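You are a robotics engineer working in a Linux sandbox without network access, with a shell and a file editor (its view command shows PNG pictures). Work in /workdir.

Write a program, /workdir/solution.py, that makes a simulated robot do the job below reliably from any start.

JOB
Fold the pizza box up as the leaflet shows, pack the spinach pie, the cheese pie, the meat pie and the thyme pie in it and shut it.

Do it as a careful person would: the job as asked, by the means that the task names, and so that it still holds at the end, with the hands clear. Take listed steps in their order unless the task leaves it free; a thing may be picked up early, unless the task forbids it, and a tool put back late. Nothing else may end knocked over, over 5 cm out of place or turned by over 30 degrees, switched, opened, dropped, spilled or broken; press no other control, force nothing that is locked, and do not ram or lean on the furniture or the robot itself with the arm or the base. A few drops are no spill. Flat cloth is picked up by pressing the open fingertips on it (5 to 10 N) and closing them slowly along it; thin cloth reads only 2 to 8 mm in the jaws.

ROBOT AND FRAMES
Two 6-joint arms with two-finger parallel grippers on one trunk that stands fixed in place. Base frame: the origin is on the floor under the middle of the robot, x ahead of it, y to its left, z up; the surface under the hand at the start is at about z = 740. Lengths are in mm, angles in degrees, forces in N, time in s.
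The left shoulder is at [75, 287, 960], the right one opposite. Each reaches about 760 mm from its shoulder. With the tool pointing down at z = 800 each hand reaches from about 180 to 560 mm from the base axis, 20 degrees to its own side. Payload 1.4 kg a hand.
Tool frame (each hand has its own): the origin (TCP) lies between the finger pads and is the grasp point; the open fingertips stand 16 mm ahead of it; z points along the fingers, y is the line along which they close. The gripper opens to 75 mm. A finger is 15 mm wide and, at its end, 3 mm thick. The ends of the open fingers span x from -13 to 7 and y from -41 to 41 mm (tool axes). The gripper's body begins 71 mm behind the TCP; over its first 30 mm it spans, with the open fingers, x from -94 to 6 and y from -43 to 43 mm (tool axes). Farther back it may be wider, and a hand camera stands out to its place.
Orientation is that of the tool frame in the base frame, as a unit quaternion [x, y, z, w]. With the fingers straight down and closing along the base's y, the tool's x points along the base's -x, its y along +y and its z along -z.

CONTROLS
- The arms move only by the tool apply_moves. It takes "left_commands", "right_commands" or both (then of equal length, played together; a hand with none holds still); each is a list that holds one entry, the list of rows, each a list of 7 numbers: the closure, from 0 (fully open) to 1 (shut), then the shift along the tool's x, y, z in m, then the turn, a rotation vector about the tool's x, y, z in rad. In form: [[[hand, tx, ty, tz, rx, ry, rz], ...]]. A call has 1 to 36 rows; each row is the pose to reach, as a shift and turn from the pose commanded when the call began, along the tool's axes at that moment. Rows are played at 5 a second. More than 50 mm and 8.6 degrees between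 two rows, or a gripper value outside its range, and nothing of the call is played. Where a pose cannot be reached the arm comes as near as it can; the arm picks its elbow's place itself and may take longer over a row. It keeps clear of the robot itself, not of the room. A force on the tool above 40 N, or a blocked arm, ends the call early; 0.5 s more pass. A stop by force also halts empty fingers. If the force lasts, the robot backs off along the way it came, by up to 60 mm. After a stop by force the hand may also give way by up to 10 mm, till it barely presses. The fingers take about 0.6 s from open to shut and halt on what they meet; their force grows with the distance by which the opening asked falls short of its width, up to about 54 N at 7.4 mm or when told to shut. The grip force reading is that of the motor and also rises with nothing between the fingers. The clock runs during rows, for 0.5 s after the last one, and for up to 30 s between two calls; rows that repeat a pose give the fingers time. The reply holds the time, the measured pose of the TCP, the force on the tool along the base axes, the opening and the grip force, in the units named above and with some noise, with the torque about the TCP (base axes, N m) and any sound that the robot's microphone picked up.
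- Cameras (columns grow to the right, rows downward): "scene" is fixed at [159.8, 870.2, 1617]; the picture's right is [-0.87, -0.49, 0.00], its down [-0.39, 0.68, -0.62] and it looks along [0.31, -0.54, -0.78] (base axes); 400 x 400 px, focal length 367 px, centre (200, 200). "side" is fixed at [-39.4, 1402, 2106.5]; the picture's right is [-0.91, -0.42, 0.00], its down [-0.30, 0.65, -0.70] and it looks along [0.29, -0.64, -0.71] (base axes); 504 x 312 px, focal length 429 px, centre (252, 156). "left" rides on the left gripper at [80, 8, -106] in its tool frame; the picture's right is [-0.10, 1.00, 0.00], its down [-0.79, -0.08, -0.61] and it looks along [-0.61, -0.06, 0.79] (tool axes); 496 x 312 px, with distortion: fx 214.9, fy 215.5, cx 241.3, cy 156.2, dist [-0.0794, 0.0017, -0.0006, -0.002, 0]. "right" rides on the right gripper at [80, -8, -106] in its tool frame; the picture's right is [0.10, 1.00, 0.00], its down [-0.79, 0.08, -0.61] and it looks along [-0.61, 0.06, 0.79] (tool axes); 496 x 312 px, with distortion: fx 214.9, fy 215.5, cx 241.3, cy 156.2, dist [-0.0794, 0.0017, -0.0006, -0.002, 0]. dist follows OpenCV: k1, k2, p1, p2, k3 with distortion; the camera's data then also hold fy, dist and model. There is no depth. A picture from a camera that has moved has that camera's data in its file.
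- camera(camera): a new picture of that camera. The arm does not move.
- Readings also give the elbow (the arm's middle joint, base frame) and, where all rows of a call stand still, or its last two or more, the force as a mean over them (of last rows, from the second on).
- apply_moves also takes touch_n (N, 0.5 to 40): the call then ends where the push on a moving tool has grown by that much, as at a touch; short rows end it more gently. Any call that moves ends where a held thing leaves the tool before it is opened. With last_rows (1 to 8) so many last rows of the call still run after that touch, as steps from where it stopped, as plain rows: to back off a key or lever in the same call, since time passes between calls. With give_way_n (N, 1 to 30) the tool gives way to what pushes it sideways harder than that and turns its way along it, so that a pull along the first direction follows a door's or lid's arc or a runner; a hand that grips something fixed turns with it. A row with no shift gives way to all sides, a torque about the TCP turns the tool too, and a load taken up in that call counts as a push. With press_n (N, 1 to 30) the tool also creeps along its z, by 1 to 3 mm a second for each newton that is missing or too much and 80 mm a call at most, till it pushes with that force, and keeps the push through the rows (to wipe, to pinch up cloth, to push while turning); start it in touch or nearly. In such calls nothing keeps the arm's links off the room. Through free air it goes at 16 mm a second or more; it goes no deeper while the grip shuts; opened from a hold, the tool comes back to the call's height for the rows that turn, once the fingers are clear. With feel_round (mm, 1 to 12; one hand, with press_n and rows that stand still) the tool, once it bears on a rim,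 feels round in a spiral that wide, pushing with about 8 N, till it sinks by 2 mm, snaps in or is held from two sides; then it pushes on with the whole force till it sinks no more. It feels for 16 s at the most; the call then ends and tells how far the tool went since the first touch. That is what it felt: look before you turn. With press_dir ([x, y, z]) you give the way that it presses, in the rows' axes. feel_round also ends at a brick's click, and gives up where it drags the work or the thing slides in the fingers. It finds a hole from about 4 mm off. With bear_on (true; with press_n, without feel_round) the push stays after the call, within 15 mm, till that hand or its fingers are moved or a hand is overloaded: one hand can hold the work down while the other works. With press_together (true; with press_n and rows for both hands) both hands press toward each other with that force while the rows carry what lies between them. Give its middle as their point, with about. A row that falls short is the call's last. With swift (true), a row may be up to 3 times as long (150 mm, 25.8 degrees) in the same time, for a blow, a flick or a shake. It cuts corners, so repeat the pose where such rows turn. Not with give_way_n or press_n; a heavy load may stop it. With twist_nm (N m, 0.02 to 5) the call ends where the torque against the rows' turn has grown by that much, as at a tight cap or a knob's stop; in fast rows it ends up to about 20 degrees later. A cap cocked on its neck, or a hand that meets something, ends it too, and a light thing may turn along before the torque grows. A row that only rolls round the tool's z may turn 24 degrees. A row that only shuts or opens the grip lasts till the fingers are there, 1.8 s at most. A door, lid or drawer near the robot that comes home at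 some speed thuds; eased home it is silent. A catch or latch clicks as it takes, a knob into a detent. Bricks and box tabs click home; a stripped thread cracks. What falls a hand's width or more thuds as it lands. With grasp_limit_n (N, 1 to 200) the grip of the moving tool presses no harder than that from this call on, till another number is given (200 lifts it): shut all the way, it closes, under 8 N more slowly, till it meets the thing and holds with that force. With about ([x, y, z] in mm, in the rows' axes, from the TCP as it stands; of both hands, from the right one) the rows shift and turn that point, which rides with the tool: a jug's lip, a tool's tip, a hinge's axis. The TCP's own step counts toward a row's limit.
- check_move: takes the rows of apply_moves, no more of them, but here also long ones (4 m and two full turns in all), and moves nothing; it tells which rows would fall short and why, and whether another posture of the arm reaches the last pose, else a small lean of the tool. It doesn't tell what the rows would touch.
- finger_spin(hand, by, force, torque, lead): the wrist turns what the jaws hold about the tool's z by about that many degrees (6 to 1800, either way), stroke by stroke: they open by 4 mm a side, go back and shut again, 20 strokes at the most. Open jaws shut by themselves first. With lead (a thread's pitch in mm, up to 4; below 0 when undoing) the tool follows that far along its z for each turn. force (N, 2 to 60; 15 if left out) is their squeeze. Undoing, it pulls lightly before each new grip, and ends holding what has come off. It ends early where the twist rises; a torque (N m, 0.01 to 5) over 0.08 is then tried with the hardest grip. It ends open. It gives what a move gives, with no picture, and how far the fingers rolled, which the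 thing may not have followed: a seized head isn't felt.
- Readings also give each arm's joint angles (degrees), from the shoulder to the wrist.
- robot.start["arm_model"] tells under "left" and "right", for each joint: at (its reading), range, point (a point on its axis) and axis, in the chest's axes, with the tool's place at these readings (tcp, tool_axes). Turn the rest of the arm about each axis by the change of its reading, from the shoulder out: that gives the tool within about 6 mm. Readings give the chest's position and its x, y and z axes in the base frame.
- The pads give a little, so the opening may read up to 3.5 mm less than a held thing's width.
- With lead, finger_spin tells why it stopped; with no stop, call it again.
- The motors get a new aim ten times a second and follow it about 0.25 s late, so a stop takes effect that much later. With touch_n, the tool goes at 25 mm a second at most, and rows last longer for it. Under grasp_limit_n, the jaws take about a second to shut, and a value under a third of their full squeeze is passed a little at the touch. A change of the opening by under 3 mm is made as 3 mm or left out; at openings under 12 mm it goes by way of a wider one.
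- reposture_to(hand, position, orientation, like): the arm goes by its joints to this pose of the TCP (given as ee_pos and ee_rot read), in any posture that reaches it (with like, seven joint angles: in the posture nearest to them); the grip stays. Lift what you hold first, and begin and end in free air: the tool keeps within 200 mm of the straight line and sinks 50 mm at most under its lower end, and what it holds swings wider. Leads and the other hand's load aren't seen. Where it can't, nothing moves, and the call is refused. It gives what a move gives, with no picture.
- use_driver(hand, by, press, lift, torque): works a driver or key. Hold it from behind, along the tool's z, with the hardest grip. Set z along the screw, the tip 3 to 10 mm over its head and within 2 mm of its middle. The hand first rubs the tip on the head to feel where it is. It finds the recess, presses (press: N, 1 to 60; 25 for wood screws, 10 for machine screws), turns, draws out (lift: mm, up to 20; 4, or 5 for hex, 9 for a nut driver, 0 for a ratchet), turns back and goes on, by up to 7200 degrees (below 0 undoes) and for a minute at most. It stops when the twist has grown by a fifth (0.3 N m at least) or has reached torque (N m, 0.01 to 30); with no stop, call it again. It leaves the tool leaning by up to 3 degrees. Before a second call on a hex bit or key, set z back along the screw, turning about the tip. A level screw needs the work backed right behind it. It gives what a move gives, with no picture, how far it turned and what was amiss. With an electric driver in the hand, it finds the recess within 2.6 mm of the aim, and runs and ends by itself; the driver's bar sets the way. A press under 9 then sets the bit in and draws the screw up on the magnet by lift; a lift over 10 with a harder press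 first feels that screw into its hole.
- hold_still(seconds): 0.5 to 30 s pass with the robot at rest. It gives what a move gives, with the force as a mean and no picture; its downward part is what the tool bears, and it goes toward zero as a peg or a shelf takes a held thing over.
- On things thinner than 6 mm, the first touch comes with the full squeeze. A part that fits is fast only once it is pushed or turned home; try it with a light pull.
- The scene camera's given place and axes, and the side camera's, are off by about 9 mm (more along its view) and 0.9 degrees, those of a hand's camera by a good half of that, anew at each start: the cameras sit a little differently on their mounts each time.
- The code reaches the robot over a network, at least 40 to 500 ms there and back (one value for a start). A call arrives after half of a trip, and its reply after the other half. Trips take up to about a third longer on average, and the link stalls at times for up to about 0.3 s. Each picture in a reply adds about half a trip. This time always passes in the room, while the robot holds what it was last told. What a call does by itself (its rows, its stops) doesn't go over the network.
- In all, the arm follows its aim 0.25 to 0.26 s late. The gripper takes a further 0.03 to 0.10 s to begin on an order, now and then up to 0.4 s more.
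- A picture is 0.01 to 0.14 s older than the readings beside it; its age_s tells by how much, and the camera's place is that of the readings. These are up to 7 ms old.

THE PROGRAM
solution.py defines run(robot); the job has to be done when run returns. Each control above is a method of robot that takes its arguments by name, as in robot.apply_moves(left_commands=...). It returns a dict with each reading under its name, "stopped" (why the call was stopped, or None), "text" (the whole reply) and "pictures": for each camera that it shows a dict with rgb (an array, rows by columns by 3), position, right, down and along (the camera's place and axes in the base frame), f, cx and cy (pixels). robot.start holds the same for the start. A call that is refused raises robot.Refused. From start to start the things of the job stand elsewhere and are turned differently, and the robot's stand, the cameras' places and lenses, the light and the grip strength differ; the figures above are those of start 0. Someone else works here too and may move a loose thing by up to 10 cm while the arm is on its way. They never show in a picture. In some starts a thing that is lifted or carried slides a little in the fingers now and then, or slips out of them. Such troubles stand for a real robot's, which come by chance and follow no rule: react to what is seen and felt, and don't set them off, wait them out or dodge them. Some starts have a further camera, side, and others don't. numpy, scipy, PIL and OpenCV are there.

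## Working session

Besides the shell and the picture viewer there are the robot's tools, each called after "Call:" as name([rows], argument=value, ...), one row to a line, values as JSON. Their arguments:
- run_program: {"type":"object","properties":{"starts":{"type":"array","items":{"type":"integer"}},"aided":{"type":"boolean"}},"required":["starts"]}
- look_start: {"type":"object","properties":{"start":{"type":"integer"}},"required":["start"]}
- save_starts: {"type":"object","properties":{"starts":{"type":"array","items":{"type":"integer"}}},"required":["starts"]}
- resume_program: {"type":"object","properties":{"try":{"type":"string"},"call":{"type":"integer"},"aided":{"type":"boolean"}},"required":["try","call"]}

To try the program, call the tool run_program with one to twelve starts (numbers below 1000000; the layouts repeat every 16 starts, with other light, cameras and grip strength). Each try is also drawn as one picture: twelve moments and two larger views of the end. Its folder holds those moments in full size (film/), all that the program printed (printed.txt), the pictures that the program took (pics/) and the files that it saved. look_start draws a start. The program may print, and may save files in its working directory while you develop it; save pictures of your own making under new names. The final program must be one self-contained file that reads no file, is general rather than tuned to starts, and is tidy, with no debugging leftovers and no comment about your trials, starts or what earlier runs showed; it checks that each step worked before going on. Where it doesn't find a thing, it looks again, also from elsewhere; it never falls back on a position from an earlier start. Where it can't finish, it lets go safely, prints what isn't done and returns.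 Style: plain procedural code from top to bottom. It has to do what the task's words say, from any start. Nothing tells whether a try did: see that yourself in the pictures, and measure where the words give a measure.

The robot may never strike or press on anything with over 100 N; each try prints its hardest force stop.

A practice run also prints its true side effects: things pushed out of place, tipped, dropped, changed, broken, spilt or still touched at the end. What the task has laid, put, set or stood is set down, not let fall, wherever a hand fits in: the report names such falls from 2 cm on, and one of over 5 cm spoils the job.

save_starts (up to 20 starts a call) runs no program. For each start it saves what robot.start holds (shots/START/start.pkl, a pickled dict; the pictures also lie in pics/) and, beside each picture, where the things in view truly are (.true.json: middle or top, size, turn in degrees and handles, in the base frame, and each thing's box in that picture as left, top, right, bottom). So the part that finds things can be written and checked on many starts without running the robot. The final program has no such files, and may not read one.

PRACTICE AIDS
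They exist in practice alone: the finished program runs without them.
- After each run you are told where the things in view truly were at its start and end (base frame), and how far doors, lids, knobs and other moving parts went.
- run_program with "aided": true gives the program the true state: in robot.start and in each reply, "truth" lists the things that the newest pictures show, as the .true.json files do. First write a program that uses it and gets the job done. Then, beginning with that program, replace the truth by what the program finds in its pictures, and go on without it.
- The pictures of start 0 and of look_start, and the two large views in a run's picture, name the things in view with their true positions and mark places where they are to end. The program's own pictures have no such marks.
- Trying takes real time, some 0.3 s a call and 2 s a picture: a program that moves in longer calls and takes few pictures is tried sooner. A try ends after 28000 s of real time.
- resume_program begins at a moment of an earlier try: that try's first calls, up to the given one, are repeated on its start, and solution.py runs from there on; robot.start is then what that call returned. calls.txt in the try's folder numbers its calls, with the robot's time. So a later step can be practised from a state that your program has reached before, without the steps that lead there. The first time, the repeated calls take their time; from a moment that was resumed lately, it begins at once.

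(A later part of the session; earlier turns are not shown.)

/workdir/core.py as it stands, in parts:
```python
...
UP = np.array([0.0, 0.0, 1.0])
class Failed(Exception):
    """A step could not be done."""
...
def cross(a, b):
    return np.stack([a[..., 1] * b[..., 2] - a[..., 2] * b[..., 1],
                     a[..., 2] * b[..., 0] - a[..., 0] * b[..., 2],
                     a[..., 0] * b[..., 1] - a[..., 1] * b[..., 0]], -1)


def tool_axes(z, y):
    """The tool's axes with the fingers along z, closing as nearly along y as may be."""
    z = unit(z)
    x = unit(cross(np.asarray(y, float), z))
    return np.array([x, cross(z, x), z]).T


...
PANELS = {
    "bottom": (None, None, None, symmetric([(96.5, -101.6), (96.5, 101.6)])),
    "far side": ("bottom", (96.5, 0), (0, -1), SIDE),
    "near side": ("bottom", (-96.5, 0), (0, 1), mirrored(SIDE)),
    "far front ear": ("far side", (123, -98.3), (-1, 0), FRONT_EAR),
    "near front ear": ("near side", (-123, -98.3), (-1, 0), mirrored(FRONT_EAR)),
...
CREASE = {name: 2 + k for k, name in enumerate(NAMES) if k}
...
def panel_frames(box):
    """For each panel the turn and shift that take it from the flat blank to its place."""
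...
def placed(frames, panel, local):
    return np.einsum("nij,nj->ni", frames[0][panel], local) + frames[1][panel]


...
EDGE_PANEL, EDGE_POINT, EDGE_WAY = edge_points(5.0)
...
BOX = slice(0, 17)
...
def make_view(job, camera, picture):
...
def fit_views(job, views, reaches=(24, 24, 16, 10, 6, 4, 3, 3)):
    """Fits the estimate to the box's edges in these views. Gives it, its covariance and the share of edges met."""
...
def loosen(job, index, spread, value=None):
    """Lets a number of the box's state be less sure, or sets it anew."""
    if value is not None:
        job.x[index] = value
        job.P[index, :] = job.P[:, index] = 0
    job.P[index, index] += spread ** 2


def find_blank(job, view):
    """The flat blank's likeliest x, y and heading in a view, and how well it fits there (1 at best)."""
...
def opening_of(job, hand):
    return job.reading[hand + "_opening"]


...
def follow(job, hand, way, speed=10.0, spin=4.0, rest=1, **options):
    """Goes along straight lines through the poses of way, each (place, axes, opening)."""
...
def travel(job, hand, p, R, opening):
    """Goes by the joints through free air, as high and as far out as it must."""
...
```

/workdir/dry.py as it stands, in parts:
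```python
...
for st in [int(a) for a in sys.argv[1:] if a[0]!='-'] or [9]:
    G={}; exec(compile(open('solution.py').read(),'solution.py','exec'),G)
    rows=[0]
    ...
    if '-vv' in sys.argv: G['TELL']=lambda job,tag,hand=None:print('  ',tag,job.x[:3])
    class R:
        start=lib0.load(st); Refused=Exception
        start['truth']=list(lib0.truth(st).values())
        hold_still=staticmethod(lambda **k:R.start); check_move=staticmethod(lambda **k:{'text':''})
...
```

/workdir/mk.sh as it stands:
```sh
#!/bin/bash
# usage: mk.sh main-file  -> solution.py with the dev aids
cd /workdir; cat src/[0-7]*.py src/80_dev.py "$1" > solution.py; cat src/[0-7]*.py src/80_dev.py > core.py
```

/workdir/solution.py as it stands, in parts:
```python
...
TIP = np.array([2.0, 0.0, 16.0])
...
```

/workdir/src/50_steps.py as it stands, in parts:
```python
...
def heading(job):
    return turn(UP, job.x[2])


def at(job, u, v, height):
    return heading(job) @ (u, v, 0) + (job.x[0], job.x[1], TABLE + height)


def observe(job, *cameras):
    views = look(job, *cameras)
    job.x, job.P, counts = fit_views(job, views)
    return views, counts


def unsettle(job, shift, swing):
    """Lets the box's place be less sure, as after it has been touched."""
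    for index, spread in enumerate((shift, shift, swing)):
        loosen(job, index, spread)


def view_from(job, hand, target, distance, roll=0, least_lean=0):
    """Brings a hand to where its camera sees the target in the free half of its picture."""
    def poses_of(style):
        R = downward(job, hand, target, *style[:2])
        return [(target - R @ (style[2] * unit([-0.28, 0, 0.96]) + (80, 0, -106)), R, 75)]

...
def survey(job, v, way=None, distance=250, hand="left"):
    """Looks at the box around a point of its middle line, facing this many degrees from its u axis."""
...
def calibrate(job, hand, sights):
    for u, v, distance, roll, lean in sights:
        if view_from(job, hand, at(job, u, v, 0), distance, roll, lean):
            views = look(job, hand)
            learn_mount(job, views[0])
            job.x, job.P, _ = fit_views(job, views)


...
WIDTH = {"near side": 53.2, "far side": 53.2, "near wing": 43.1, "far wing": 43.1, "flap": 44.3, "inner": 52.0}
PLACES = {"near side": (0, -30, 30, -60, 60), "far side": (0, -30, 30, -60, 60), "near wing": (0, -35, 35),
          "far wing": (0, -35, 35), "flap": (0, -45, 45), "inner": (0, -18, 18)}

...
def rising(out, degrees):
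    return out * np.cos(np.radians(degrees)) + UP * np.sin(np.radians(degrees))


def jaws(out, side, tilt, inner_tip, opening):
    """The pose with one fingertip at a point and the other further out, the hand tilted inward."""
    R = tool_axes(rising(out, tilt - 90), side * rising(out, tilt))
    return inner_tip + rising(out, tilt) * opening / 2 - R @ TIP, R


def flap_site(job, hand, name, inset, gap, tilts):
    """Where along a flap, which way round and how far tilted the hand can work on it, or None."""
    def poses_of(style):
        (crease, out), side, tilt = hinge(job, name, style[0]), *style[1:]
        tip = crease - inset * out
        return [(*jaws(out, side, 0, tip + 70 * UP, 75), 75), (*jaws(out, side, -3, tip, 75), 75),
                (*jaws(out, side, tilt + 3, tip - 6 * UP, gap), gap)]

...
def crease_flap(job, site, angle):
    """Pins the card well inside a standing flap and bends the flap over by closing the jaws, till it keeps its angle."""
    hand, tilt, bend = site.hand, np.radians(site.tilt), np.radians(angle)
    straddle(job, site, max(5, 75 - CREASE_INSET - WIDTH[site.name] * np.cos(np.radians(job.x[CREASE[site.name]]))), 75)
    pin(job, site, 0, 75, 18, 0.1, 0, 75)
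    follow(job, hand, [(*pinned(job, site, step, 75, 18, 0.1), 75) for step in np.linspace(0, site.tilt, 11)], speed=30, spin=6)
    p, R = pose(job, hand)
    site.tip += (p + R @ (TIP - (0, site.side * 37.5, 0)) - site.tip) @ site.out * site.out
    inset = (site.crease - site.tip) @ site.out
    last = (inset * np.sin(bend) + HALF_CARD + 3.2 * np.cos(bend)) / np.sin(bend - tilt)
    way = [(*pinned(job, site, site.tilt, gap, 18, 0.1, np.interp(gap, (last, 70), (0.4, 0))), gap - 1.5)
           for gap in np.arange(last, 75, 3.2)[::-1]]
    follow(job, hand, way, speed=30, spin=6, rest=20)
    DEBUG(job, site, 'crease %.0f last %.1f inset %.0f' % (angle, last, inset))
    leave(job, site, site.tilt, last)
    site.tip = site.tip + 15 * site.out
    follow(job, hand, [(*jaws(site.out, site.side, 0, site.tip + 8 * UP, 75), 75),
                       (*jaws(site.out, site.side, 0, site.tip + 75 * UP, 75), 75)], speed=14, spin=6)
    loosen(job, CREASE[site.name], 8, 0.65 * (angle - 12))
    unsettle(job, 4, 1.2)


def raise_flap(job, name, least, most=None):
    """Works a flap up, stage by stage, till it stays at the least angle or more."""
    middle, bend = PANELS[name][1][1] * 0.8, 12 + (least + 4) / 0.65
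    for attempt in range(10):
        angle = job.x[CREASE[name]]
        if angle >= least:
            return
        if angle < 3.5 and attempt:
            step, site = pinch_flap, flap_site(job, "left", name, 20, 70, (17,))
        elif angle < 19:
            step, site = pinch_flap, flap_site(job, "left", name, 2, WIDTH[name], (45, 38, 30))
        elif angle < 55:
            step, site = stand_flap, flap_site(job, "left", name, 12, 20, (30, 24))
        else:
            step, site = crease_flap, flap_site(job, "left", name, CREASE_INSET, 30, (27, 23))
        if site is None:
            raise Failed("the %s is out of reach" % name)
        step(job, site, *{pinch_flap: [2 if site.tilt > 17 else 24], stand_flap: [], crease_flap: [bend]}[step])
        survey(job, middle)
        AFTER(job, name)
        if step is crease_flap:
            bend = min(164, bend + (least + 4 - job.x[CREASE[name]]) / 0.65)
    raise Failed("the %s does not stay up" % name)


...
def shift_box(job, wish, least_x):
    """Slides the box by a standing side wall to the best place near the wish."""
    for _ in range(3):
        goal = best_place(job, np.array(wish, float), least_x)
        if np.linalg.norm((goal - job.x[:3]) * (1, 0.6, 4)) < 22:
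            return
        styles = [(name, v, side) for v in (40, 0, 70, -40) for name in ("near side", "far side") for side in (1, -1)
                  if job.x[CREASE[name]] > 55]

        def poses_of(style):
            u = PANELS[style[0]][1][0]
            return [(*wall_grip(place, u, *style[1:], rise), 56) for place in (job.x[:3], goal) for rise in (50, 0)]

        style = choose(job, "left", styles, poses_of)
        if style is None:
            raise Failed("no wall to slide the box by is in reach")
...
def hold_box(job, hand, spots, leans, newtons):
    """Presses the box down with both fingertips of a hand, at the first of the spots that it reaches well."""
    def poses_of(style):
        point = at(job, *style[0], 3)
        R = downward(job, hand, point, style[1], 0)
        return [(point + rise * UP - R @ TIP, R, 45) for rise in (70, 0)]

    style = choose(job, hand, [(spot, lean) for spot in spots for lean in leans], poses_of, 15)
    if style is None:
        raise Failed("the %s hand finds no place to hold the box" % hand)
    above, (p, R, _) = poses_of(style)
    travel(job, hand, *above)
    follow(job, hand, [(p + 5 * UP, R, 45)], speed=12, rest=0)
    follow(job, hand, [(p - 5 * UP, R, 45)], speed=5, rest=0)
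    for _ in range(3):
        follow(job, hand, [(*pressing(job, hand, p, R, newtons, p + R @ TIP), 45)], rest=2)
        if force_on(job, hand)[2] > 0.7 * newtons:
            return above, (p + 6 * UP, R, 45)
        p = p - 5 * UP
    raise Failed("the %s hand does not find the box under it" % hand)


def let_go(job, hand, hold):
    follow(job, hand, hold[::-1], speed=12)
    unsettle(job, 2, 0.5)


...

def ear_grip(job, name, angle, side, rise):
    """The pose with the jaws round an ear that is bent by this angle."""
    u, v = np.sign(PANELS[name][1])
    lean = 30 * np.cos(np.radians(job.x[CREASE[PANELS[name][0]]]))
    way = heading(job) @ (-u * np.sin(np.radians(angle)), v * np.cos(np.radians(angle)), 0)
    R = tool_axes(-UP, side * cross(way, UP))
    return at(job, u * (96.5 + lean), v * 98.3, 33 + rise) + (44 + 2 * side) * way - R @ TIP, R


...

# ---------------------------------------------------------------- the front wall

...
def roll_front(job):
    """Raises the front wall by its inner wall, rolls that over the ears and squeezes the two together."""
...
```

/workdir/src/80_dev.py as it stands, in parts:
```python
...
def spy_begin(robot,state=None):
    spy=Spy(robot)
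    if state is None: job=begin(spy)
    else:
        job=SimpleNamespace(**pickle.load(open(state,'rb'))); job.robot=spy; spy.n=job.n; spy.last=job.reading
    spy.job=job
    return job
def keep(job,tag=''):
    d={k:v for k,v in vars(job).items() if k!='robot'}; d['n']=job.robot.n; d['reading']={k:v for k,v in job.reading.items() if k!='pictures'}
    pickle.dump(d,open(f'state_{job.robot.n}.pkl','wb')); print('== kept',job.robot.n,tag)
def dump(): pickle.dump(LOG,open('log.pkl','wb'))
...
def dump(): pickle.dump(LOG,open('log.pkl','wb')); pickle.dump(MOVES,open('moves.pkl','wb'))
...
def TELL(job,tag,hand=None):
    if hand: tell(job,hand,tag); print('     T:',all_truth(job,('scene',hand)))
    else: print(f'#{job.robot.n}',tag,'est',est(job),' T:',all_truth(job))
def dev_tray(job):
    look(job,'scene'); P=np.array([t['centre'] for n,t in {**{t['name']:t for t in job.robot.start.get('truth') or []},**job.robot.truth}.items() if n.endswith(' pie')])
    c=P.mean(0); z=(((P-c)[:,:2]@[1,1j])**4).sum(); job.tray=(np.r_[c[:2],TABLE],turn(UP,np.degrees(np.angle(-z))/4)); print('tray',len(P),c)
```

```bash
cd /workdir; python3 - <<'E'
s=open('src/50_steps.py').read()
s=s.replace("site.tip += (p + R @ (TIP - (0, site.side * 37.5, 0)) - site.tip) @ site.out * site.out","site.tip += np.clip((p + R @ (TIP - (0, site.side * 37.5, 0)) - site.tip) @ site.out, -6, 6) * site.out")
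open('src/50_steps.py','w').write(s)
s=open('dry.py').read()
s=s.replace("    class R:","""    if '-w' in sys.argv:
        _ch=G['choose']
        def why(job,hand,poses):
            q=G['MID_JOINTS']*1.0; fr=G['panel_frames'](job.x[:17]); out=[]
            for p,R,o in poses:
                q2,miss=G['inverse'](job.arm[hand],job.x[G['PART'][hand]],p,R,q)
                if miss>1: return out+['unreachable %.0f q %s'%(miss,np.round(q2))]
                q=q2; lim=job.arm[hand].range; tl=np.minimum(q-lim[:,0],lim[:,1]-q)
                c=G['clearance'](job,hand,q,o,fr); r=ROOM[0]
                out.append('j%d:%.0f el%.0f c%d:%.0f'%(tl.argmin(),tl.min(),q[2],np.argmin(r),c))
            return out
        def choose(job,hand,styles,poses_of,enough=20):
            s=_ch(job,hand,styles,poses_of,enough)
            if s is None:
                print(' no style at',job.x[:3])
                for st in list(styles)[:12]: print('  ',st,why(job,hand,poses_of(st)))
            return s
        G['choose']=choose
    class R:""")
s=s.replace("G={}; exec(compile(open('solution.py').read(),","ROOM=[0]; G={'ROOM':ROOM}; exec(compile(open('solution.py').read().replace('    return min(room)','    ROOM[0]=room; return min(room)'),")
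open('dry.py','w').write(s)
E
cat > d.sh <<'E'
#!/bin/bash
# dry-run all layouts
cd /workdir; export OMP_NUM_THREADS=1 OPENBLAS_NUM_THREADS=1
(python3 dry.py 0 1 2 3 4 5 6 7 "$@" > /tmp/a.txt 2>&1 &  python3 dry.py 8 9 10 11 12 13 14 15 "$@" > /tmp/b.txt 2>&1; wait); cat /tmp/a.txt /tmp/b.txt | grep -v '^tray'
E
chmod +x d.sh; ./mk.sh e15.py; ./d.sh -v
```

```text
0 dry ok, seconds 300.6 cpu 3
FAILED the far front ear is out of reach [('run', 1265), ('fold_ear', 1085)]
1 dry ok, seconds 317.0 cpu 3
FAILED the near front ear is out of reach [('run', 1265), ('fold_ear', 1085)]
2 dry ok, seconds 272.8 cpu 3
FAILED the far front ear is out of reach [('run', 1265), ('fold_ear', 1085)]
3 dry ok, seconds 285.4 cpu 3
FAILED the far front ear is out of reach [('run', 1265), ('fold_ear', 1085)]
4 dry ok, seconds 248.2 cpu 2
FAILED the far front ear is out of reach [('run', 1265), ('fold_ear', 1085)]
5 dry ok, seconds 110.0 cpu 2
FAILED the near side is out of reach [('run', 1256), ('raise_flap', 958)]
6 dry ok, seconds 287.0 cpu 4
FAILED the near front ear is out of reach [('run', 1265), ('fold_ear', 1085)]
7 dry ok, seconds 252.6 cpu 2
FAILED the far front ear is out of reach [('run', 1265), ('fold_ear', 1085)]
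8 dry ok, seconds 286.0 cpu 3
FAILED the near front ear is out of reach [('run', 1265), ('fold_ear', 1085)]
9 dry ok, seconds 250.6 cpu 2
FAILED the far front ear is out of reach [('run', 1265), ('fold_ear', 1085)]
10 dry ok, seconds 258.4 cpu 2
FAILED the far front ear is out of reach [('run', 1265), ('fold_ear', 1085)]
11 dry ok, seconds 277.0 cpu 3
FAILED the far front ear is out of reach [('run', 1265), ('fold_ear', 1085)]
12 dry ok, seconds 255.6 cpu 2
FAILED the far front ear is out of reach [('run', 1265), ('fold_ear', 1085)]
13 dry ok, seconds 289.0 cpu 4
FAILED the far front ear is out of reach [('run', 1265), ('fold_ear', 1085)]
14 dry ok, seconds 17.4 cpu 1
FAILED the near side is out of reach [('run', 1254), ('raise_flap', 958)]
15 dry ok, seconds 320.6 cpu 4
FAILED the near front ear is out of reach [('run', 1265), ('fold_ear', 1085)]
```

```bash
cd /workdir; python3 dry.py 10 8 5 14 -v -w
```

```text
10 dry ok, seconds 258.4 cpu 2
tray 4 [ 628.  -112.   753.2]
 no style at [400. 130.   4.]
   (1, 0) ['unreachable 26 q [ 30.  69.  27.  82.  90. 117.]']
   (-1, 0) ['unreachable 41 q [ 38.  81.   5.  87.  90. -48.]']
   (1, 15) ['j3:6 el26 c9:45', 'j5:9 el38 c9:43', 'j3:17 el38 c9:-3', 'j3:17 el38 c5:49']
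   (-1, 15) ['unreachable 27 q [ 39.  80.   7.  87.  90. -62.]']
   (1, 28) ['j3:6 el26 c9:17', 'j3:17 el38 c9:15', 'j3:17 el38 c9:-3', 'j3:17 el38 c5:49']
   (-1, 28) ['unreachable 27 q [ 40.  69.  28.  79.  90. -74.]']
FAILED the far front ear is out of reach [('run', 1265), ('fold_ear', 1085)]
8 dry ok, seconds 286.0 cpu 3
tray 4 [ 409.2 -117.2  753.2]
 no style at [376. 238.   4.]
   (1, 0) ['unreachable 49 q [ 37.  10. 125.  42.  90. 117.]']
   (-1, 0) ['j3:41 el109 c9:-51', 'j3:52 el113 c9:-46', 'j3:50 el108 c9:1', 'j5:39 el129 c9:48']
   (1, 15) ['unreachable 101 q [ 36.  10. 126.  42.  90. 117.]']
   (-1, 15) ['j3:40 el105 c9:-43', 'j3:50 el109 c9:-55', 'j3:50 el108 c9:1', 'j5:39 el129 c9:48']
   (1, 28) ['unreachable 144 q [ 35.   9. 127.  42.  90. 117.]']
   (-1, 28) ['j3:39 el103 c9:-43', 'j3:49 el107 c9:-53', 'j3:50 el108 c9:1', 'j5:39 el129 c9:48']
FAILED the near front ear is out of reach [('run', 1265), ('fold_ear', 1085)]
5 dry ok, seconds 110.0 cpu 2
tray 4 [ 324.2 -241.5  753.2]
 no style at [352. 130.   4.]
   (0, 1, 45) ['unreachable 60 q [ 40.  -3. 143.  38.  90. 117.]']
   (0, -1, 45) ['j3:48 el127 c0:14', 'j2:41 el134 c0:-18', 'j3:12 el86 c5:22']
   (-30, 1, 45) ['unreachable 79 q [ 45.   2. 139.  38.  90. 117.]']
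   (-30, -1, 45) ['j3:47 el120 c0:15', 'j2:48 el127 c0:-16', 'j3:9 el79 c5:22']
   (30, 1, 45) ['unreachable 38 q [ 33.  -7. 147.  39.  90. 117.]']
   (30, -1, 45) ['j2:42 el133 c0:13', 'j2:35 el140 c0:-20', 'j3:14 el92 c5:22']
   (-60, 1, 45) ['unreachable 94 q [ 49.   6. 134.  38.  90. 117.]']
   (-60, -1, 45) ['j3:45 el113 c0:15', 'j2:56 el119 c0:-14', 'j3:6 el71 c5:22']
   (60, 1, 45) ['unreachable 9 q [ 26. -12. 150.  39.  90. 117.]']
   (60, -1, 45) ['j2:37 el138 c0:13', 'j2:29 el146 c0:-22', 'j3:15 el97 c5:22']
 no style at [352. 130.   4.]
   (0, 1, 38) ['unreachable 60 q [ 40.  -3. 143.  38.  90. 117.]']
   (0, -1, 38) ['j3:48 el127 c0:14', 'j2:41 el134 c0:-18', 'j3:21 el94 c5:31']
   (-30, 1, 38) ['unreachable 79 q [ 45.   2. 139.  38.  90. 117.]']
   (-30, -1, 38) ['j3:47 el120 c0:15', 'j2:48 el127 c0:-16', 'j3:18 el88 c5:31']
   (30, 1, 38) ['unreachable 38 q [ 33.  -7. 147.  39.  90. 117.]']
   (30, -1, 38) ['j2:42 el133 c0:13', 'j2:35 el140 c0:-20', 'j3:22 el100 c5:31']
   (-60, 1, 38) ['unreachable 94 q [ 49.   6. 134.  38.  90. 117.]']
   (-60, -1, 38) ['j3:45 el113 c0:15', 'j2:56 el119 c0:-14', 'j3:16 el80 c5:31']
   (60, 1, 38) ['unreachable 9 q [ 26. -12. 150.  39.  90. 117.]']
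   (60, -1, 38) ['j2:37 el138 c0:13', 'j2:29 el146 c0:-22', 'j3:24 el105 c5:31']
 no style at [352. 130.   4.]
   (0, 1, 30) ['unreachable 60 q [ 40.  -3. 143.  38.  90. 117.]']
   (0, -1, 30) ['j3:48 el127 c0:14', 'j2:41 el134 c0:-18', 'j3:31 el103 c5:39']
   (-30, 1, 30) ['unreachable 79 q [ 45.   2. 139.  38.  90. 117.]']
   (-30, -1, 30) ['j3:47 el120 c0:15', 'j2:48 el127 c0:-16', 'j3:29 el96 c5:39']
   (30, 1, 30) ['unreachable 38 q [ 33.  -7. 147.  39.  90. 117.]']
   (30, -1, 30) ['j2:42 el133 c0:13', 'j2:35 el140 c0:-20', 'j3:32 el108 c5:39']
   (-60, 1, 30) ['unreachable 94 q [ 49.   6. 134.  38.  90. 117.]']
   (-60, -1, 30) ['j3:45 el113 c0:15', 'j2:56 el119 c0:-14', 'j3:26 el89 c5:39']
   (60, 1, 30) ['unreachable 9 q [ 26. -12. 150.  39.  90. 117.]']
   (60, -1, 30) ['j2:37 el138 c0:13', 'j2:29 el146 c0:-22', 'j3:33 el113 c5:39']
FAILED the near side is out of reach [('run', 1256), ('raise_flap', 958)]
14 dry ok, seconds 17.4 cpu 1
tray 4 [ 489.2 -300.8  753.2]
 no style at [487.9  35.8  10.9]
   (0, 1, 45) ['unreachable 85 q [ 40.  31. 100.  48.  90. 117.]']
   (0, -1, 45) ['j3:29 el72 c0:129', 'j3:43 el80 c2:64', 'unreachable 123 q [ 34.  80.  31.  77.  58. -56.]']
   (-30, 1, 45) ['unreachable 94 q [ 42.  35.  92.  51.  90. 117.]']
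   (-30, -1, 45) ['j3:23 el60 c11:110', 'j3:38 el69 c2:64', 'unreachable 118 q [ 36.  82.  28.  77.  57. -54.]']
   (30, 1, 45) ['unreachable 74 q [ 37.  26. 106.  45.  90. 117.]']
   (30, -1, 45) ['j3:33 el82 c0:123', 'j3:48 el90 c2:64', 'unreachable 115 q [ 31.  94.   3.  87.  60. -58.]']
   (-60, 1, 45) ['unreachable 102 q [ 45.  40.  84.  54.  90. 117.]']
   (-60, -1, 45) ['j3:15 el43 c11:87', 'j3:31 el54 c2:64', 'unreachable 100 q [ 38.  93.   4.  87.  56. -52.]']
   (60, 1, 45) ['unreachable 62 q [ 33.  22. 112.  43.  90. 117.]']
   (60, -1, 45) ['j3:37 el91 c0:118', 'j3:52 el98 c2:64', 'unreachable 116 q [ 29.  94.   3.  87.  62. -61.]']
 no style at [487.9  35.8  10.9]
   (0, 1, 38) ['unreachable 85 q [ 40.  31. 100.  48.  90. 117.]']
   (0, -1, 38) ['j3:29 el72 c0:129', 'j3:43 el80 c2:64', 'unreachable 103 q [ 35.  80.  31.  78.  62. -52.]']
   (-30, 1, 38) ['unreachable 94 q [ 42.  35.  92.  51.  90. 117.]']
   (-30, -1, 38) ['j3:23 el60 c11:110', 'j3:38 el69 c2:64', 'unreachable 97 q [ 37.  81.  28.  78.  61. -50.]']
   (30, 1, 38) ['unreachable 74 q [ 37.  26. 106.  45.  90. 117.]']
   (30, -1, 38) ['j3:33 el82 c0:123', 'j3:48 el90 c2:64', 'unreachable 81 q [ 33.  94.   3.  87.  63. -54.]']
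   (-60, 1, 38) ['unreachable 102 q [ 45.  40.  84.  54.  90. 117.]']
   (-60, -1, 38) ['j3:15 el43 c11:87', 'j3:31 el54 c2:64', 'unreachable 78 q [ 39.  92.   4.  87.  60. -48.]']
   (60, 1, 38) ['unreachable 62 q [ 33.  22. 112.  43.  90. 117.]']
   (60, -1, 38) ['j3:37 el91 c0:118', 'j3:52 el98 c2:64', 'unreachable 111 q [ 30.  97.   3.  87.  64. -56.]']
 no style at [487.9  35.8  10.9]
   (0, 1, 30) ['unreachable 85 q [ 40.  31. 100.  48.  90. 117.]']
   (0, -1, 30) ['j3:29 el72 c0:129', 'j3:43 el80 c2:64', 'unreachable 84 q [ 37.  79.  31.  81.  66. -47.]']
   (-30, 1, 30) ['unreachable 94 q [ 42.  35.  92.  51.  90. 117.]']
   (-30, -1, 30) ['j3:23 el60 c11:110', 'j3:38 el69 c2:64', 'unreachable 75 q [ 39.  80.  28.  78.  65. -45.]']
   (30, 1, 30) ['unreachable 74 q [ 37.  26. 106.  45.  90. 117.]']
   (30, -1, 30) ['j3:33 el82 c0:123', 'j3:48 el90 c2:64', 'unreachable 51 q [ 34.  83.  24.  87.  67. -50.]']
   (-60, 1, 30) ['unreachable 102 q [ 45.  40.  84.  54.  90. 117.]']
   (-60, -1, 30) ['j3:15 el43 c11:87', 'j3:31 el54 c2:64', 'unreachable 55 q [ 41.  92.   4.  87.  65. -43.]']
   (60, 1, 30) ['unreachable 62 q [ 33.  22. 112.  43.  90. 117.]']
   (60, -1, 30) ['j3:37 el91 c0:118', 'j3:52 el98 c2:64', 'j3:3 el47 c5:39']
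FAILED the near side is out of reach [('run', 1254), ('raise_flap', 958)]
```

```bash
cd /workdir; python3 - <<'E'
s=open('src/50_steps.py').read()
s=s.replace('''PLACES = {"near side": (0, -30, 30, -60, 60), "far side": (0, -30, 30, -60, 60), "near wing": (0, -35, 35),
          "far wing": (0, -35, 35), "flap": (0, -45, 45), "inner": (0, -18, 18)}''','''SIDE_PLACES, WING_PLACES = (0, -30, 30, -60, 60, -84, 84), (0, -40, 40)
PLACES = {"near side": SIDE_PLACES, "far side": SIDE_PLACES, "near wing": WING_PLACES, "far wing": WING_PLACES,
          "flap": (0, -30, 30, -58, 58), "inner": (0, -18, 18)}''')
s=s.replace('''        tip = crease - inset * out
        return [(*jaws(out, side, 0, tip + 70 * UP, 75), 75), (*jaws(out, side, -3, tip, 75), 75),
''','''        tip, wide = crease - inset * out, min(75, inset + 8 + WIDTH[name] * np.cos(np.radians(job.x[CREASE[name]])))
        return [(*jaws(out, side, 0, tip + 70 * UP, wide), wide), (*jaws(out, side, -3, tip, wide), wide),
''')
s=s.replace('flap_site(job, "left", name, 2, WIDTH[name], (45, 38, 30))','flap_site(job, "left", name, 2, WIDTH[name], (45, 38, 30, 22))')
s=s.replace('flap_site(job, "left", name, 12, 20, (30, 24))','flap_site(job, "left", name, 12, 20, (30, 22, 12))')
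s=s.replace("if job.x[CREASE[name]] > 55]","if job.x[CREASE[name]] > 45]").replace("elif angle < 55:","elif angle < 50:")
a=s.index('def ear_grip'); b=s.index('# ---------------------------------------------------------------- the front wall')
s=s[:a]+'''def ear_grip(job, name, side, angle, rise):
    """The pose with the jaws round an ear that is bent by this angle, and the wrist over its crease."""
    u, v = np.sign(PANELS[name][1])
    lean = 30 * np.cos(np.radians(job.x[CREASE[PANELS[name][0]]]))
    way = heading(job) @ (-u * np.sin(np.radians(angle)), v * np.cos(np.radians(angle)), 0)
    R = tool_axes(rising(way, -90 if side > 0 else -66), side * cross(way, UP))
    return at(job, u * (96.5 + lean), v * 98.3, 33 + rise) + 46 * way - R @ TIP, R


def fold_ear(job, name, bend=146):
    """Takes an ear between the jaws and turns it about its crease, far enough for it to stay square."""
    start = job.x[CREASE[name]]

    def poses_of(style):
        return [(*ear_grip(job, name, style[0], angle, rise), 40)
                for angle, rise in ((start + style[1], 50), (start + style[1], 0), (50, 0), (100, 0), (bend, 0))]

    style = choose(job, "left", [(side, lead) for lead in (0, 15, 28) for side in (1, -1)], poses_of, 12)
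    if style is None:
        raise Failed("the %s is out of reach" % name)
    side, first, wide = style[0], start + style[1], 40 + style[1]
    travel(job, "left", *ear_grip(job, name, side, first, 50), wide)
    unsettle(job, 1.5, 0.3)
    observe(job, "left")
    follow(job, "left", [(*ear_grip(job, name, side, first, 0), wide)], grasp_limit_n=22)
    follow(job, "left", [(*ear_grip(job, name, side, first, 0), 0)], rest=6)
    held = 0.8 < opening_of(job, "left") < 6
    if held:
        follow(job, "left", [(*ear_grip(job, name, side, angle, 0), 0) for angle in np.linspace(first, bend, 24)], spin=7.5, rest=22)
        TELL(job, name + ' %s op %.1f' % (style, opening_of(job, "left")), 'left')
        first = 0.65 * (bend - 10)
        follow(job, "left", [(*ear_grip(job, name, side, angle, 0), 0) for angle in np.linspace(bend, first, 10)], spin=7.5)
        loosen(job, CREASE[name], 6, first)
    follow(job, "left", [(*ear_grip(job, name, side, first, 0), 26)], rest=3)
    follow(job, "left", [(*ear_grip(job, name, side, first, 50), 26)], speed=14)
    loosen(job, CREASE[PANELS[name][0]], 2)
    unsettle(job, 3, 1)
    return held


'''+s[b:]
s=s.replace("return [(point + rise * UP - R @ TIP, R, 45) for rise in (70, 0)]","return [(point + rise * UP - R @ TIP, R, 36) for rise in (70, 0)]")
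s=s.replace("R, 45)], speed","R, 36)], speed").replace("p + R @ TIP), 45)]","p + R @ TIP), 36)]").replace("(p + 6 * UP, R, 45)","(p + 6 * UP, R, 36)")
open('src/50_steps.py','w').write(s)
E
cat > e15.py <<'E'
def run(robot):
    job=spy_begin(robot); h='left'
    try:
        v=make_view(job,'scene',robot.start['pictures']['scene'])
        job.x[:3]=find_blank(job,v)[0]; job.x,job.P,c=fit_views(job,[v])
        calibrate(job,h,[(0,60,330,0,0),(0,200,300,50,0),(0,-60,300,-60,0),(-40,30,260,-90,10),(-40,30,260,90,10)])
        dev_tray(job); x0=job.x[0]
        job.far_limit=placed(panel_frames(job.x[BOX]),EDGE_PANEL,EDGE_POINT)[:,0].max()+55
        order=['near side','far side']
        if x0<400: order.reverse()
        raise_flap(job,order[0],50); keep(job)
        shift_box(job,(390,230,2),x0-85)
        for name in order[::-1]: raise_flap(job,name,78); keep(job)
        shift_box(job,(385,230,2),x0-85)
        survey(job,200,90)
        calibrate(job,'right',[(0,-120,330,0,0),(0,-150,280,-60,0),(0,-120,280,50,10),(0,-60,260,-50,20)])
        keep(job,'walls')
        hold=hold_box(job,'right',[(-62,-195)],(34,25),16); TELL(job,'hold','right')
        for name in('near back ear','far back ear','far front ear','near front ear'):
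            if name=='near front ear':
                survey(job,100,0)
                let_go(job,'right',hold); hold=hold_box(job,'right',[(62,-195)],(34,25),16)
            fold_ear(job,name); observe(job,'left','scene'); TELL(job,name)
        let_go(job,'right',hold); view_from(job,'right',at(job,0,-330,0),330); keep(job,'ears')
        survey(job,-120,0)
        raise_flap(job,'inner',19); keep(job,'inner')
        shift_box(job,(385,120,6),x0-85)
        hold=hold_box(job,'left',[(0,55)],(0,10,20),22); TELL(job,'hold','left'); keep(job,'held')
        roll_front(job)
        let_go(job,'left',hold); survey(job,0,-90); TELL(job,'end'); keep(job,'front')
    except Failed as e: print("FAILED",e,[(f.name,f.lineno) for f in traceback.extract_tb(e.__traceback__)])
    finally: dump()
import traceback,sys
E
./mk.sh e15.py; ./d.sh -v
```

```text
0 dry ok, seconds 571.4 cpu 7
1 dry ok, seconds 551.2 cpu 7
2 dry ok, seconds 562.0 cpu 6
3 dry ok, seconds 561.6 cpu 6
4 dry ok, seconds 541.0 cpu 6
5 dry ok, seconds 232.2 cpu 3
FAILED the near back ear is out of reach [('run', 1267), ('fold_ear', 1086)]
6 dry ok, seconds 262.0 cpu 3
FAILED the far front ear is out of reach [('run', 1267), ('fold_ear', 1086)]
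7 dry ok, seconds 546.0 cpu 6
8 dry ok, seconds 522.8 cpu 7
FAILED the left hand has no free way [('run', 1274), ('survey', 768), ('view_from', 753), ('travel', 679)]
9 dry ok, seconds 545.2 cpu 6
10 dry ok, seconds 535.2 cpu 6
11 dry ok, seconds 562.2 cpu 7
12 dry ok, seconds 534.4 cpu 6
13 dry ok, seconds 570.8 cpu 7
14 dry ok, seconds 560.2 cpu 7
15 dry ok, seconds 535.4 cpu 6
```

Call:
run_program(starts=[10,9,13], aided=true)

```text
start 10: the program ran to its end; ended at 283 s after 256 calls; force stops 0; side effects: pie box is still touched; picture: runs/027_start10/film.png
truly, at the start (base frame, mm): pizza box middle [417.0, 198.0, 741.0], turned 7.0 degrees; spinach pie middle [574.0, -129.0, 754.0], turned -25.0 degrees; pizza box inside top [416.0, 199.0, 743.0], turned 7.0 degrees; cheese pie middle [683.0, -93.0, 753.0], turned 147.0 degrees; meat pie middle [640.0, -171.0, 753.0], turned -34.0 degrees; thyme pie middle [615.0, -55.0, 753.0], turned -21.0 degrees; pizza box left side middle [294.0, 183.0, 741.0], turned to 0.0 degrees (shut 90.0, open 0.0); pizza box left front ear middle [310.0, 56.0, 741.0], turned to -0.0 degrees (shut 90.0, open 0.0); pizza box front wall middle [432.0, 70.0, 741.0], turned to -0.0 degrees (shut 90.0, open 0.0); pizza box wall top middle [436.0, 41.0, 741.0], turned to -0.0 degrees (shut 90.0, open 0.0); pizza box left back ear middle [279.0, 309.0, 741.0], turned to 0.0 degrees (shut 90.0, open 0.0); pizza box back wall middle [401.0, 325.0, 741.0], turned to -0.0 degrees (shut 90.0, open 0.0); pizza box inner wall middle [439.0, 12.0, 741.0], turned to 0.0 degrees (shut 90.0, open 0.0); pizza box right side middle [539.0, 213.0, 741.0], turned to 0.0 degrees (shut 90.0, open 0.0); red tin middle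 [460.0, -680.0, 760.0], turned -96.0 degrees; pizza box right front ear middle [554.0, 86.0, 741.0], turned to -0.0 degrees (shut 90.0, open 0.0)
truly, at the end (base frame, mm): pizza box middle [318.0, 237.0, 741.0], turned -6.0 degrees; spinach pie middle [574.0, -129.0, 754.0], turned -25.0 degrees; pizza box inside top [318.0, 238.0, 743.0], turned -6.0 degrees; cheese pie middle [683.0, -93.0, 753.0], turned 147.0 degrees; meat pie middle [640.0, -171.0, 753.0], turned -34.0 degrees; thyme pie middle [615.0, -55.0, 753.0], turned -21.0 degrees; pizza box left back ear middle [226.0, 375.0, 766.0], turned to 0.1 degrees (shut 90.0, open 0.0); pizza box left side middle [212.0, 248.0, 766.0], turned to 66.2 degrees (shut 90.0, open 0.0); pizza box back wall middle [332.0, 364.0, 741.0], turned to 0.1 degrees (shut 90.0, open 0.0); pizza box left lid wing middle [234.0, 502.0, 742.0], turned to 1.0 degrees (shut 90.0, open 0.0); pizza box lid middle [346.0, 486.0, 742.0], turned to -0.1 degrees (shut 90.0, open 0.0); pizza box right back ear middle [437.0, 352.0, 767.0], turned to 0.1 degrees (shut 90.0, open 0.0); pizza box right side middle [423.0, 225.0, 767.0], turned to 71.2 degrees (shut 90.0, open 0.0); pizza box left front ear middle [198.0, 122.0, 766.0], turned to -0.0 degrees (shut 90.0, open 0.0); pizza box front wall middle [304.0, 109.0, 742.0], turned to 0.0 degrees (shut 90.0, open 0.0); pizza box wall top middle [301.0, 79.0, 742.0], turned to 0.0 degrees (shut 90.0, open 0.0)
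truly, parts that move: pizza box left side turns from 90 (shut) to 0 (open) degrees: 0 at the start, 0 to 118.5 on the way, 66.2 at the end; pizza box left front ear turns from 90 (shut) to 0 (open) degrees: -0 at the start, -0 to -0 on the way, -0 at the end; pizza box front wall turns from 90 (shut) to 0 (open) degrees: -0 at the start, -0 to 0.3 on the way, 0 at the end; pizza box wall top turns from 90 (shut) to 0 (open) degrees: -0 at the start, -0 to -0 on the way, 0 at the end; pizza box left back ear turns from 90 (shut) to 0 (open) degrees: 0 at the start, 0 to 0.1 on the way, 0.1 at the end; pizza box back wall turns from 90 (shut) to 0 (open) degrees: -0 at the start, -0.4 to 0.2 on the way, 0.1 at the end; pizza box inner wall turns from 90 (shut) to 0 (open) degrees: 0 at the start, 0 to 0 on the way, 0 at the end; pizza box right side turns from 90 (shut) to 0 (open) degrees: 0 at the start, 0 to 119.5 on the way, 71.2 at the end
tray 4 [ 628.  -112.   753.2]
  #39 ns pinch tilt 44/45 ui -2 op 49.2/17 F -3,16 x0.14 true 47 -> est 20 true 23
  #66 ns stand tilt 29/30 ui -21 op 2.0/58 F 1,1 x0.00 true 118 -> est 65 true 67
== kept 76 
#95 shift ('near side', 40, 1) goal [390. 230.   2.] est [391.5 228.9   1.4] ns=66  T: ns=66.6 fs=1.1 | [392.0, 224.0, 741.0] 1.0 tilt 0
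  #118 fs pinch tilt 45/45 ui 1 op 46.8/16 F -3,14 x0.02 true 47 -> est 21 true 22
  #147 fs stand tilt 30/30 ui -17 op 1.8/58 F -1,4 x0.00 true 120 -> est 69 true 67
  #174 fs crease 138 last 36.5 inset 52 tilt 27/27 ui -49 op 35.0/1 F 5,13 x-0.13 true 119 -> est 72 true 70
   #203 stopped in row 36 (left hand): the arm was blocked (hand on something outside); the commanded pose is now the measured one []
  #203 fs crease 153 last 26.6 inset 51 tilt 32/27 ui -28 op 25.6/1 F 5,12 x-0.13 true 95 -> est 74 true 71
   #232 stopped in row 36 (left hand): the arm was blocked (hand on something outside); the commanded pose is now the measured one []
  #232 fs crease 164 last 17.7 inset 50 tilt 28/27 ui -43 op 16.0/2 F 6,12 x-0.16 true 100 -> est 89 true 71
== kept 244 
FAILED left hand would fall short: row 3, 4, 5, 6 (row 3: the arm would meet the robot's body; short by 8.0 mm and 2.0 degrees; no clear posture reaches the last pose from here; it does with the tool turned by [0.0, 15.0, -1.0] degrees about the base axes) [('run', 1257), ('raise_flap', 960), ('crease_flap', 925), ('pin', 859), ('follow', 651), ('play', 1218), ('play', 629)]

start 9: the program ran to its end; ended at 366 s after 328 calls; force stops 1, the hardest at 40 N; side effects: pie box inner is still touched; picture: runs/027_start9/film.png
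truly, at the start (base frame, mm): pizza box middle [359.0, 180.0, 741.0], turned 1.0 degrees; spinach pie middle [542.0, -238.0, 754.0], turned 141.0 degrees; pizza box inside top [359.0, 182.0, 743.0], turned 1.0 degrees; cheese pie middle [427.0, -247.0, 753.0], turned -47.0 degrees; meat pie middle [489.0, -181.0, 753.0], turned 132.0 degrees; thyme pie middle [484.0, -300.0, 753.0], turned 145.0 degrees; pizza box left front ear middle [237.0, 51.0, 741.0], turned to -0.0 degrees (shut 90.0, open 0.0); pizza box front wall middle [360.0, 52.0, 741.0], turned to -0.0 degrees (shut 90.0, open 0.0); pizza box wall top middle [361.0, 22.0, 741.0], turned to -0.0 degrees (shut 90.0, open 0.0); pizza box inner wall middle [361.0, -7.0, 741.0], turned to 0.0 degrees (shut 90.0, open 0.0); pizza box left side middle [236.0, 179.0, 741.0], turned to 0.0 degrees (shut 90.0, open 0.0); pizza box right front ear middle [483.0, 54.0, 741.0], turned to -0.0 degrees (shut 90.0, open 0.0); red tin middle [410.0, -830.0, 760.0], turned -96.0 degrees; pizza box left back ear middle [235.0, 307.0, 741.0], turned to 0.0 degrees (shut 90.0, open 0.0); pizza box right side middle [482.0, 181.0, 741.0], turned to 0.0 degrees (shut 90.0, open 0.0); pizza box back wall middle [358.0, 308.0, 741.0], turned to -0.0 degrees (shut 90.0, open 0.0)
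truly, at the end (base frame, mm): pizza box middle [355.0, 237.0, 742.0], turned -1.0 degrees; spinach pie middle [542.0, -238.0, 754.0], turned 141.0 degrees; pizza box inside top [355.0, 239.0, 743.0], turned -1.0 degrees; cheese pie middle [427.0, -247.0, 753.0], turned -47.0 degrees; meat pie middle [489.0, -181.0, 753.0], turned 132.0 degrees; thyme pie middle [484.0, -300.0, 753.0], turned 145.0 degrees; pizza box inner wall middle [351.0, 49.0, 741.0], turned to 0.0 degrees (shut 90.0, open 0.0); pizza box left front ear middle [250.0, 111.0, 767.0], turned to -0.0 degrees (shut 90.0, open 0.0); pizza box wall top middle [352.0, 79.0, 742.0], turned to -0.0 degrees (shut 90.0, open 0.0); pizza box front wall middle [352.0, 109.0, 742.0], turned to -0.0 degrees (shut 90.0, open 0.0); pizza box lid middle [360.0, 488.0, 742.0], turned to -0.0 degrees (shut 90.0, open 0.0); pizza box back wall middle [357.0, 365.0, 742.0], turned to -0.0 degrees (shut 90.0, open 0.0); pizza box left back ear middle [255.0, 366.0, 767.0], turned to -0.0 degrees (shut 90.0, open 0.0); pizza box right back ear middle [460.0, 362.0, 767.0], turned to -1.3 degrees (shut 90.0, open 0.0); pizza box left lid wing middle [247.0, 494.0, 742.0], turned to 0.7 degrees (shut 90.0, open 0.0); pizza box right lid wing middle [473.0, 489.0, 742.0], turned to 0.9 degrees (shut 90.0, open 0.0)
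truly, parts that move: pizza box left front ear turns from 90 (shut) to 0 (open) degrees: -0 at the start, -0 to 0.2 on the way, -0 at the end; pizza box front wall turns from 90 (shut) to 0 (open) degrees: -0 at the start, -0 to 0.2 on the way, -0 at the end; pizza box wall top turns from 90 (shut) to 0 (open) degrees: -0 at the start, -0 to -0 on the way, -0 at the end; pizza box inner wall turns from 90 (shut) to 0 (open) degrees: 0 at the start, 0 to 0 on the way, 0 at the end; pizza box left side turns from 90 (shut) to 0 (open) degrees: 0 at the start, 0 to 133.8 on the way, 77.6 at the end; pizza box right front ear turns from 90 (shut) to 0 (open) degrees: -0 at the start, -1.3 to 0.1 on the way, -1.2 at the end; pizza box left back ear turns from 90 (shut) to 0 (open) degrees: 0 at the start, 0 to 0.5 on the way, -0 at the end; pizza box right side turns from 90 (shut) to 0 (open) degrees: 0 at the start, 0 to 119.4 on the way, 78.1 at the end
tray 4 [ 485.5 -241.5  753.2]
  #41 fs pinch tilt 44/45 ui -0 op 46.9/16 F -2,12 x-0.02 true 48 -> est 25 true 23
  #70 fs stand tilt 29/30 ui -17 op 0.0/0 F 1,-0 x0.00 true 25 -> est 31 true 25
  #95 fs stand tilt 30/30 ui -15 op 2.1/60 F -1,3 x0.00 true 119 -> est 66 true 67
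== kept 105 
#124 shift ('far side', 40, 1) goal [390. 230.   2.] est [388.8 227.6   2.1] fs=67  T: fs=67.0 ns=0.9 | [375.0, 236.0, 741.0] 2.0 tilt 0
  #149 ns pinch tilt 44/45 ui -0 op 49.2/17 F -4,15 x0.11 true 48 -> est 26 true 23
   #168 stopped in row 3 (left hand): the force on the tool passed its limit at 40 N (the readings are from after the stop); the commanded pose is now the measured one []
  #174 ns stand tilt 28/30 ui -26 op 2.1/60 F -1,3 x0.00 true 118 -> est 68 true 66
  #201 ns crease 138 last 35.9 inset 52 tilt 27/27 ui -47 op 34.8/2 F 4,16 x-0.02 true 123 -> est 74 true 72
  #228 ns crease 150 last 29.4 inset 52 tilt 28/27 ui -45 op 28.1/2 F 4,15 x0.02 true 134 -> est 81 true 78
== kept 240 
  #259 fs crease 138 last 34.6 inset 50 tilt 27/27 ui -46 op 32.6/0 F 5,13 x-0.14 true 116 -> est 67 true 67
   #288 stopped in row 36 (left hand): the arm was blocked (hand on something outside); the commanded pose is now the measured one []
  #288 fs crease 161 last 20.9 inset 51 tilt 32/27 ui -27 op 19.5/1 F 5,11 x-0.13 true 110 -> est 79 true 78
== kept 300 
== kept 318 walls
#326 hold tips [ -46.  -204.7    4.1] [ -75.6 -184.3    4.1] lag [28.7 41.5 39.7] [ 9.  -6.2  0.2] F [-1.4 -2.7 15.9] op 36.0 0.0
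     T: fbe=-1.3 nw=0.7 fw=0.9 | [355.0, 237.0, 742.0] -1.0 tilt 0
FAILED the near back ear is out of reach [('run', 1267), ('fold_ear', 1086)]

start 13: the program ran to its end; ended at 530 s after 426 calls; force stops 1, the hardest at 40 N; side effects: none; picture: runs/027_start13/film.png
truly, at the start (base frame, mm): pizza box middle [506.0, 153.0, 741.0], turned 3.0 degrees; spinach pie middle [376.0, -278.0, 754.0], turned -66.0 degrees; pizza box inside top [506.0, 155.0, 743.0], turned 3.0 degrees; cheese pie middle [482.0, -323.0, 753.0], turned 106.0 degrees; meat pie middle [398.0, -353.0, 753.0], turned -75.0 degrees; thyme pie middle [456.0, -249.0, 753.0], turned -62.0 degrees; pizza box left front ear middle [391.0, 19.0, 741.0], turned to -0.0 degrees (shut 90.0, open 0.0); pizza box left side middle [383.0, 146.0, 741.0], turned to 0.0 degrees (shut 90.0, open 0.0); pizza box left back ear middle [376.0, 273.0, 741.0], turned to 0.0 degrees (shut 90.0, open 0.0); pizza box front wall middle [513.0, 25.0, 741.0], turned to -0.0 degrees (shut 90.0, open 0.0); pizza box wall top middle [515.0, -5.0, 741.0], turned to -0.0 degrees (shut 90.0, open 0.0); pizza box inner wall middle [517.0, -34.0, 741.0], turned to 0.0 degrees (shut 90.0, open 0.0); pizza box back wall middle [498.0, 281.0, 741.0], turned to -0.0 degrees (shut 90.0, open 0.0); small baking tin middle [427.0, -301.0, 746.0], turned -70.0 degrees; pizza box left lid wing middle [378.0, 401.0, 741.0], turned to 0.0 degrees (shut 90.0, open 0.0); pizza box right front ear middle [636.0, 33.0, 741.0], turned to -0.0 degrees (shut 90.0, open 0.0)
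truly, at the end (base frame, mm): pizza box middle [435.0, 225.0, 742.0], turned 5.0 degrees; spinach pie middle [376.0, -278.0, 754.0], turned -66.0 degrees; pizza box inside top [435.0, 226.0, 743.0], turned 5.0 degrees; cheese pie middle [482.0, -323.0, 753.0], turned 106.0 degrees; meat pie middle [398.0, -353.0, 753.0], turned -75.0 degrees; thyme pie middle [456.0, -249.0, 753.0], turned -62.0 degrees; pizza box left side middle [328.0, 216.0, 766.0], turned to 64.6 degrees (shut 90.0, open 0.0); pizza box right side middle [557.0, 235.0, 749.0], turned to 17.2 degrees (shut 90.0, open 0.0); pizza box front wall middle [446.0, 97.0, 742.0], turned to 0.0 degrees (shut 90.0, open 0.0); pizza box back wall middle [425.0, 353.0, 742.0], turned to -0.0 degrees (shut 90.0, open 0.0); pizza box left front ear middle [338.0, 89.0, 765.0], turned to -0.0 degrees (shut 90.0, open 0.0); pizza box left back ear middle [317.0, 343.0, 766.0], turned to 0.4 degrees (shut 90.0, open 0.0); pizza box wall top middle [448.0, 67.0, 742.0], turned to -0.0 degrees (shut 90.0, open 0.0); pizza box right front ear middle [567.0, 108.0, 749.0], turned to 0.2 degrees (shut 90.0, open 0.0); pizza box right back ear middle [546.0, 362.0, 749.0], turned to 0.1 degrees (shut 90.0, open 0.0); pizza box inner wall middle [450.0, 38.0, 742.0], turned to -0.0 degrees (shut 90.0, open 0.0)
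truly, parts that move: pizza box left front ear turns from 90 (shut) to 0 (open) degrees: -0 at the start, -0 to -0 on the way, -0 at the end; pizza box left side turns from 90 (shut) to 0 (open) degrees: 0 at the start, 0 to 116.5 on the way, 64.6 at the end; pizza box left back ear turns from 90 (shut) to 0 (open) degrees: 0 at the start, 0 to 0.6 on the way, 0.4 at the end; pizza box front wall turns from 90 (shut) to 0 (open) degrees: -0 at the start, -0 to 0.5 on the way, 0 at the end; pizza box wall top turns from 90 (shut) to 0 (open) degrees: -0 at the start, -0 to -0 on the way, -0 at the end; pizza box inner wall turns from 90 (shut) to 0 (open) degrees: 0 at the start, 0 to 0 on the way, -0 at the end; pizza box back wall turns from 90 (shut) to 0 (open) degrees: -0 at the start, -0.4 to 1.1 on the way, -0 at the end; pizza box left lid wing turns from 90 (shut) to 0 (open) degrees: 0 at the start, 0 to 0 on the way, 0 at the end
1 op 46.2/16 F -3,19 x0.17 true 60 -> est 22 true 31
  #97 ns stand tilt 29/30 ui -21 op 2.1/53 F 2,1 x0.00 true 116 -> est 66 true 66
== kept 107 
#128 shift ('near side', 40, 1) goal [426. 230.   2.] est [428.3 231.3   1. ] ns=67  T: ns=65.8 fs=1.1 | [440.0, 226.0, 741.0] 1.0 tilt 0
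  #153 fs pinch tilt 44/45 ui -2 op 48.6/16 F -3,15 x0.08 true 48 -> est 22 true 22
  #184 fs stand tilt 30/30 ui -18 op 2.1/53 F -1,4 x0.00 true 119 -> est 68 true 67
   #211 stopped in row 4 (left hand): the force on the tool passed its limit at 40 N (the readings are from after the stop); the commanded pose is now the measured one []
  #211 fs crease 138 last 36.6 inset 53 tilt 29/27 ui -39 op 61.2/1 F 1,1 x-0.04 true 76 -> est 69 true 66
   #240 stopped in row 36 (left hand): the arm was blocked (hand on something outside); the commanded pose is now the measured one []
  #240 fs crease 159 last 24.2 inset 54 tilt 29/27 ui -42 op 22.5/0 F 6,13 x-0.11 true 19 -> est 76 true 19
   #269 stopped in row 36 (left hand): the arm was blocked (hand on something outside); the commanded pose is now the measured one []
  #269 fs crease 164 last 19.8 inset 55 tilt 30/27 ui -41 op 19.2/0 F 5,12 x-0.12 true 18 -> est 55 true 18
   #298 stopped in row 36 (left hand): the arm was blocked (hand on something outside); the commanded pose is now the measured one []
  #298 fs crease 164 last 15.5 inset 44 tilt 29/27 ui -32 op 13.2/0 F 5,13 x-0.16 true 18 -> est 60 true 18
   #327 stopped in row 36 (left hand): the arm was blocked (hand on something outside); the commanded pose is now the measured one []
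  #327 fs crease 164 last 17.2 inset 48 tilt 30/27 ui -35 op 16.5/0 F 5,12 x-0.14 true 17 -> est 60 true 17
   #356 stopped in row 36 (left hand): the arm was blocked (hand on something outside); the commanded pose is now the measured one []
  #356 fs crease 164 last 16.5 inset 47 tilt 30/27 ui -34 op 14.7/0 F 4,12 x-0.19 true 17 -> est 61 true 17
   #385 stopped in row 36 (left hand): the arm was blocked (hand on something outside); the commanded pose is now the measured one []
  #385 fs crease 164 last 17.5 inset 49 tilt 29/27 ui -38 op 17.1/0 F 5,12 x-0.20 true 17 -> est 61 true 17
   #414 stopped in row 36 (left hand): the arm was blocked (hand on something outside); the commanded pose is now the measured one []
  #414 fs crease 164 last 17.4 inset 49 tilt 29/27 ui -37 op 16.8/0 F 5,12 x-0.19 true 17 -> est 60 true 17
FAILED the far side does not stay up [('run', 1257), ('raise_flap', 965)]
```

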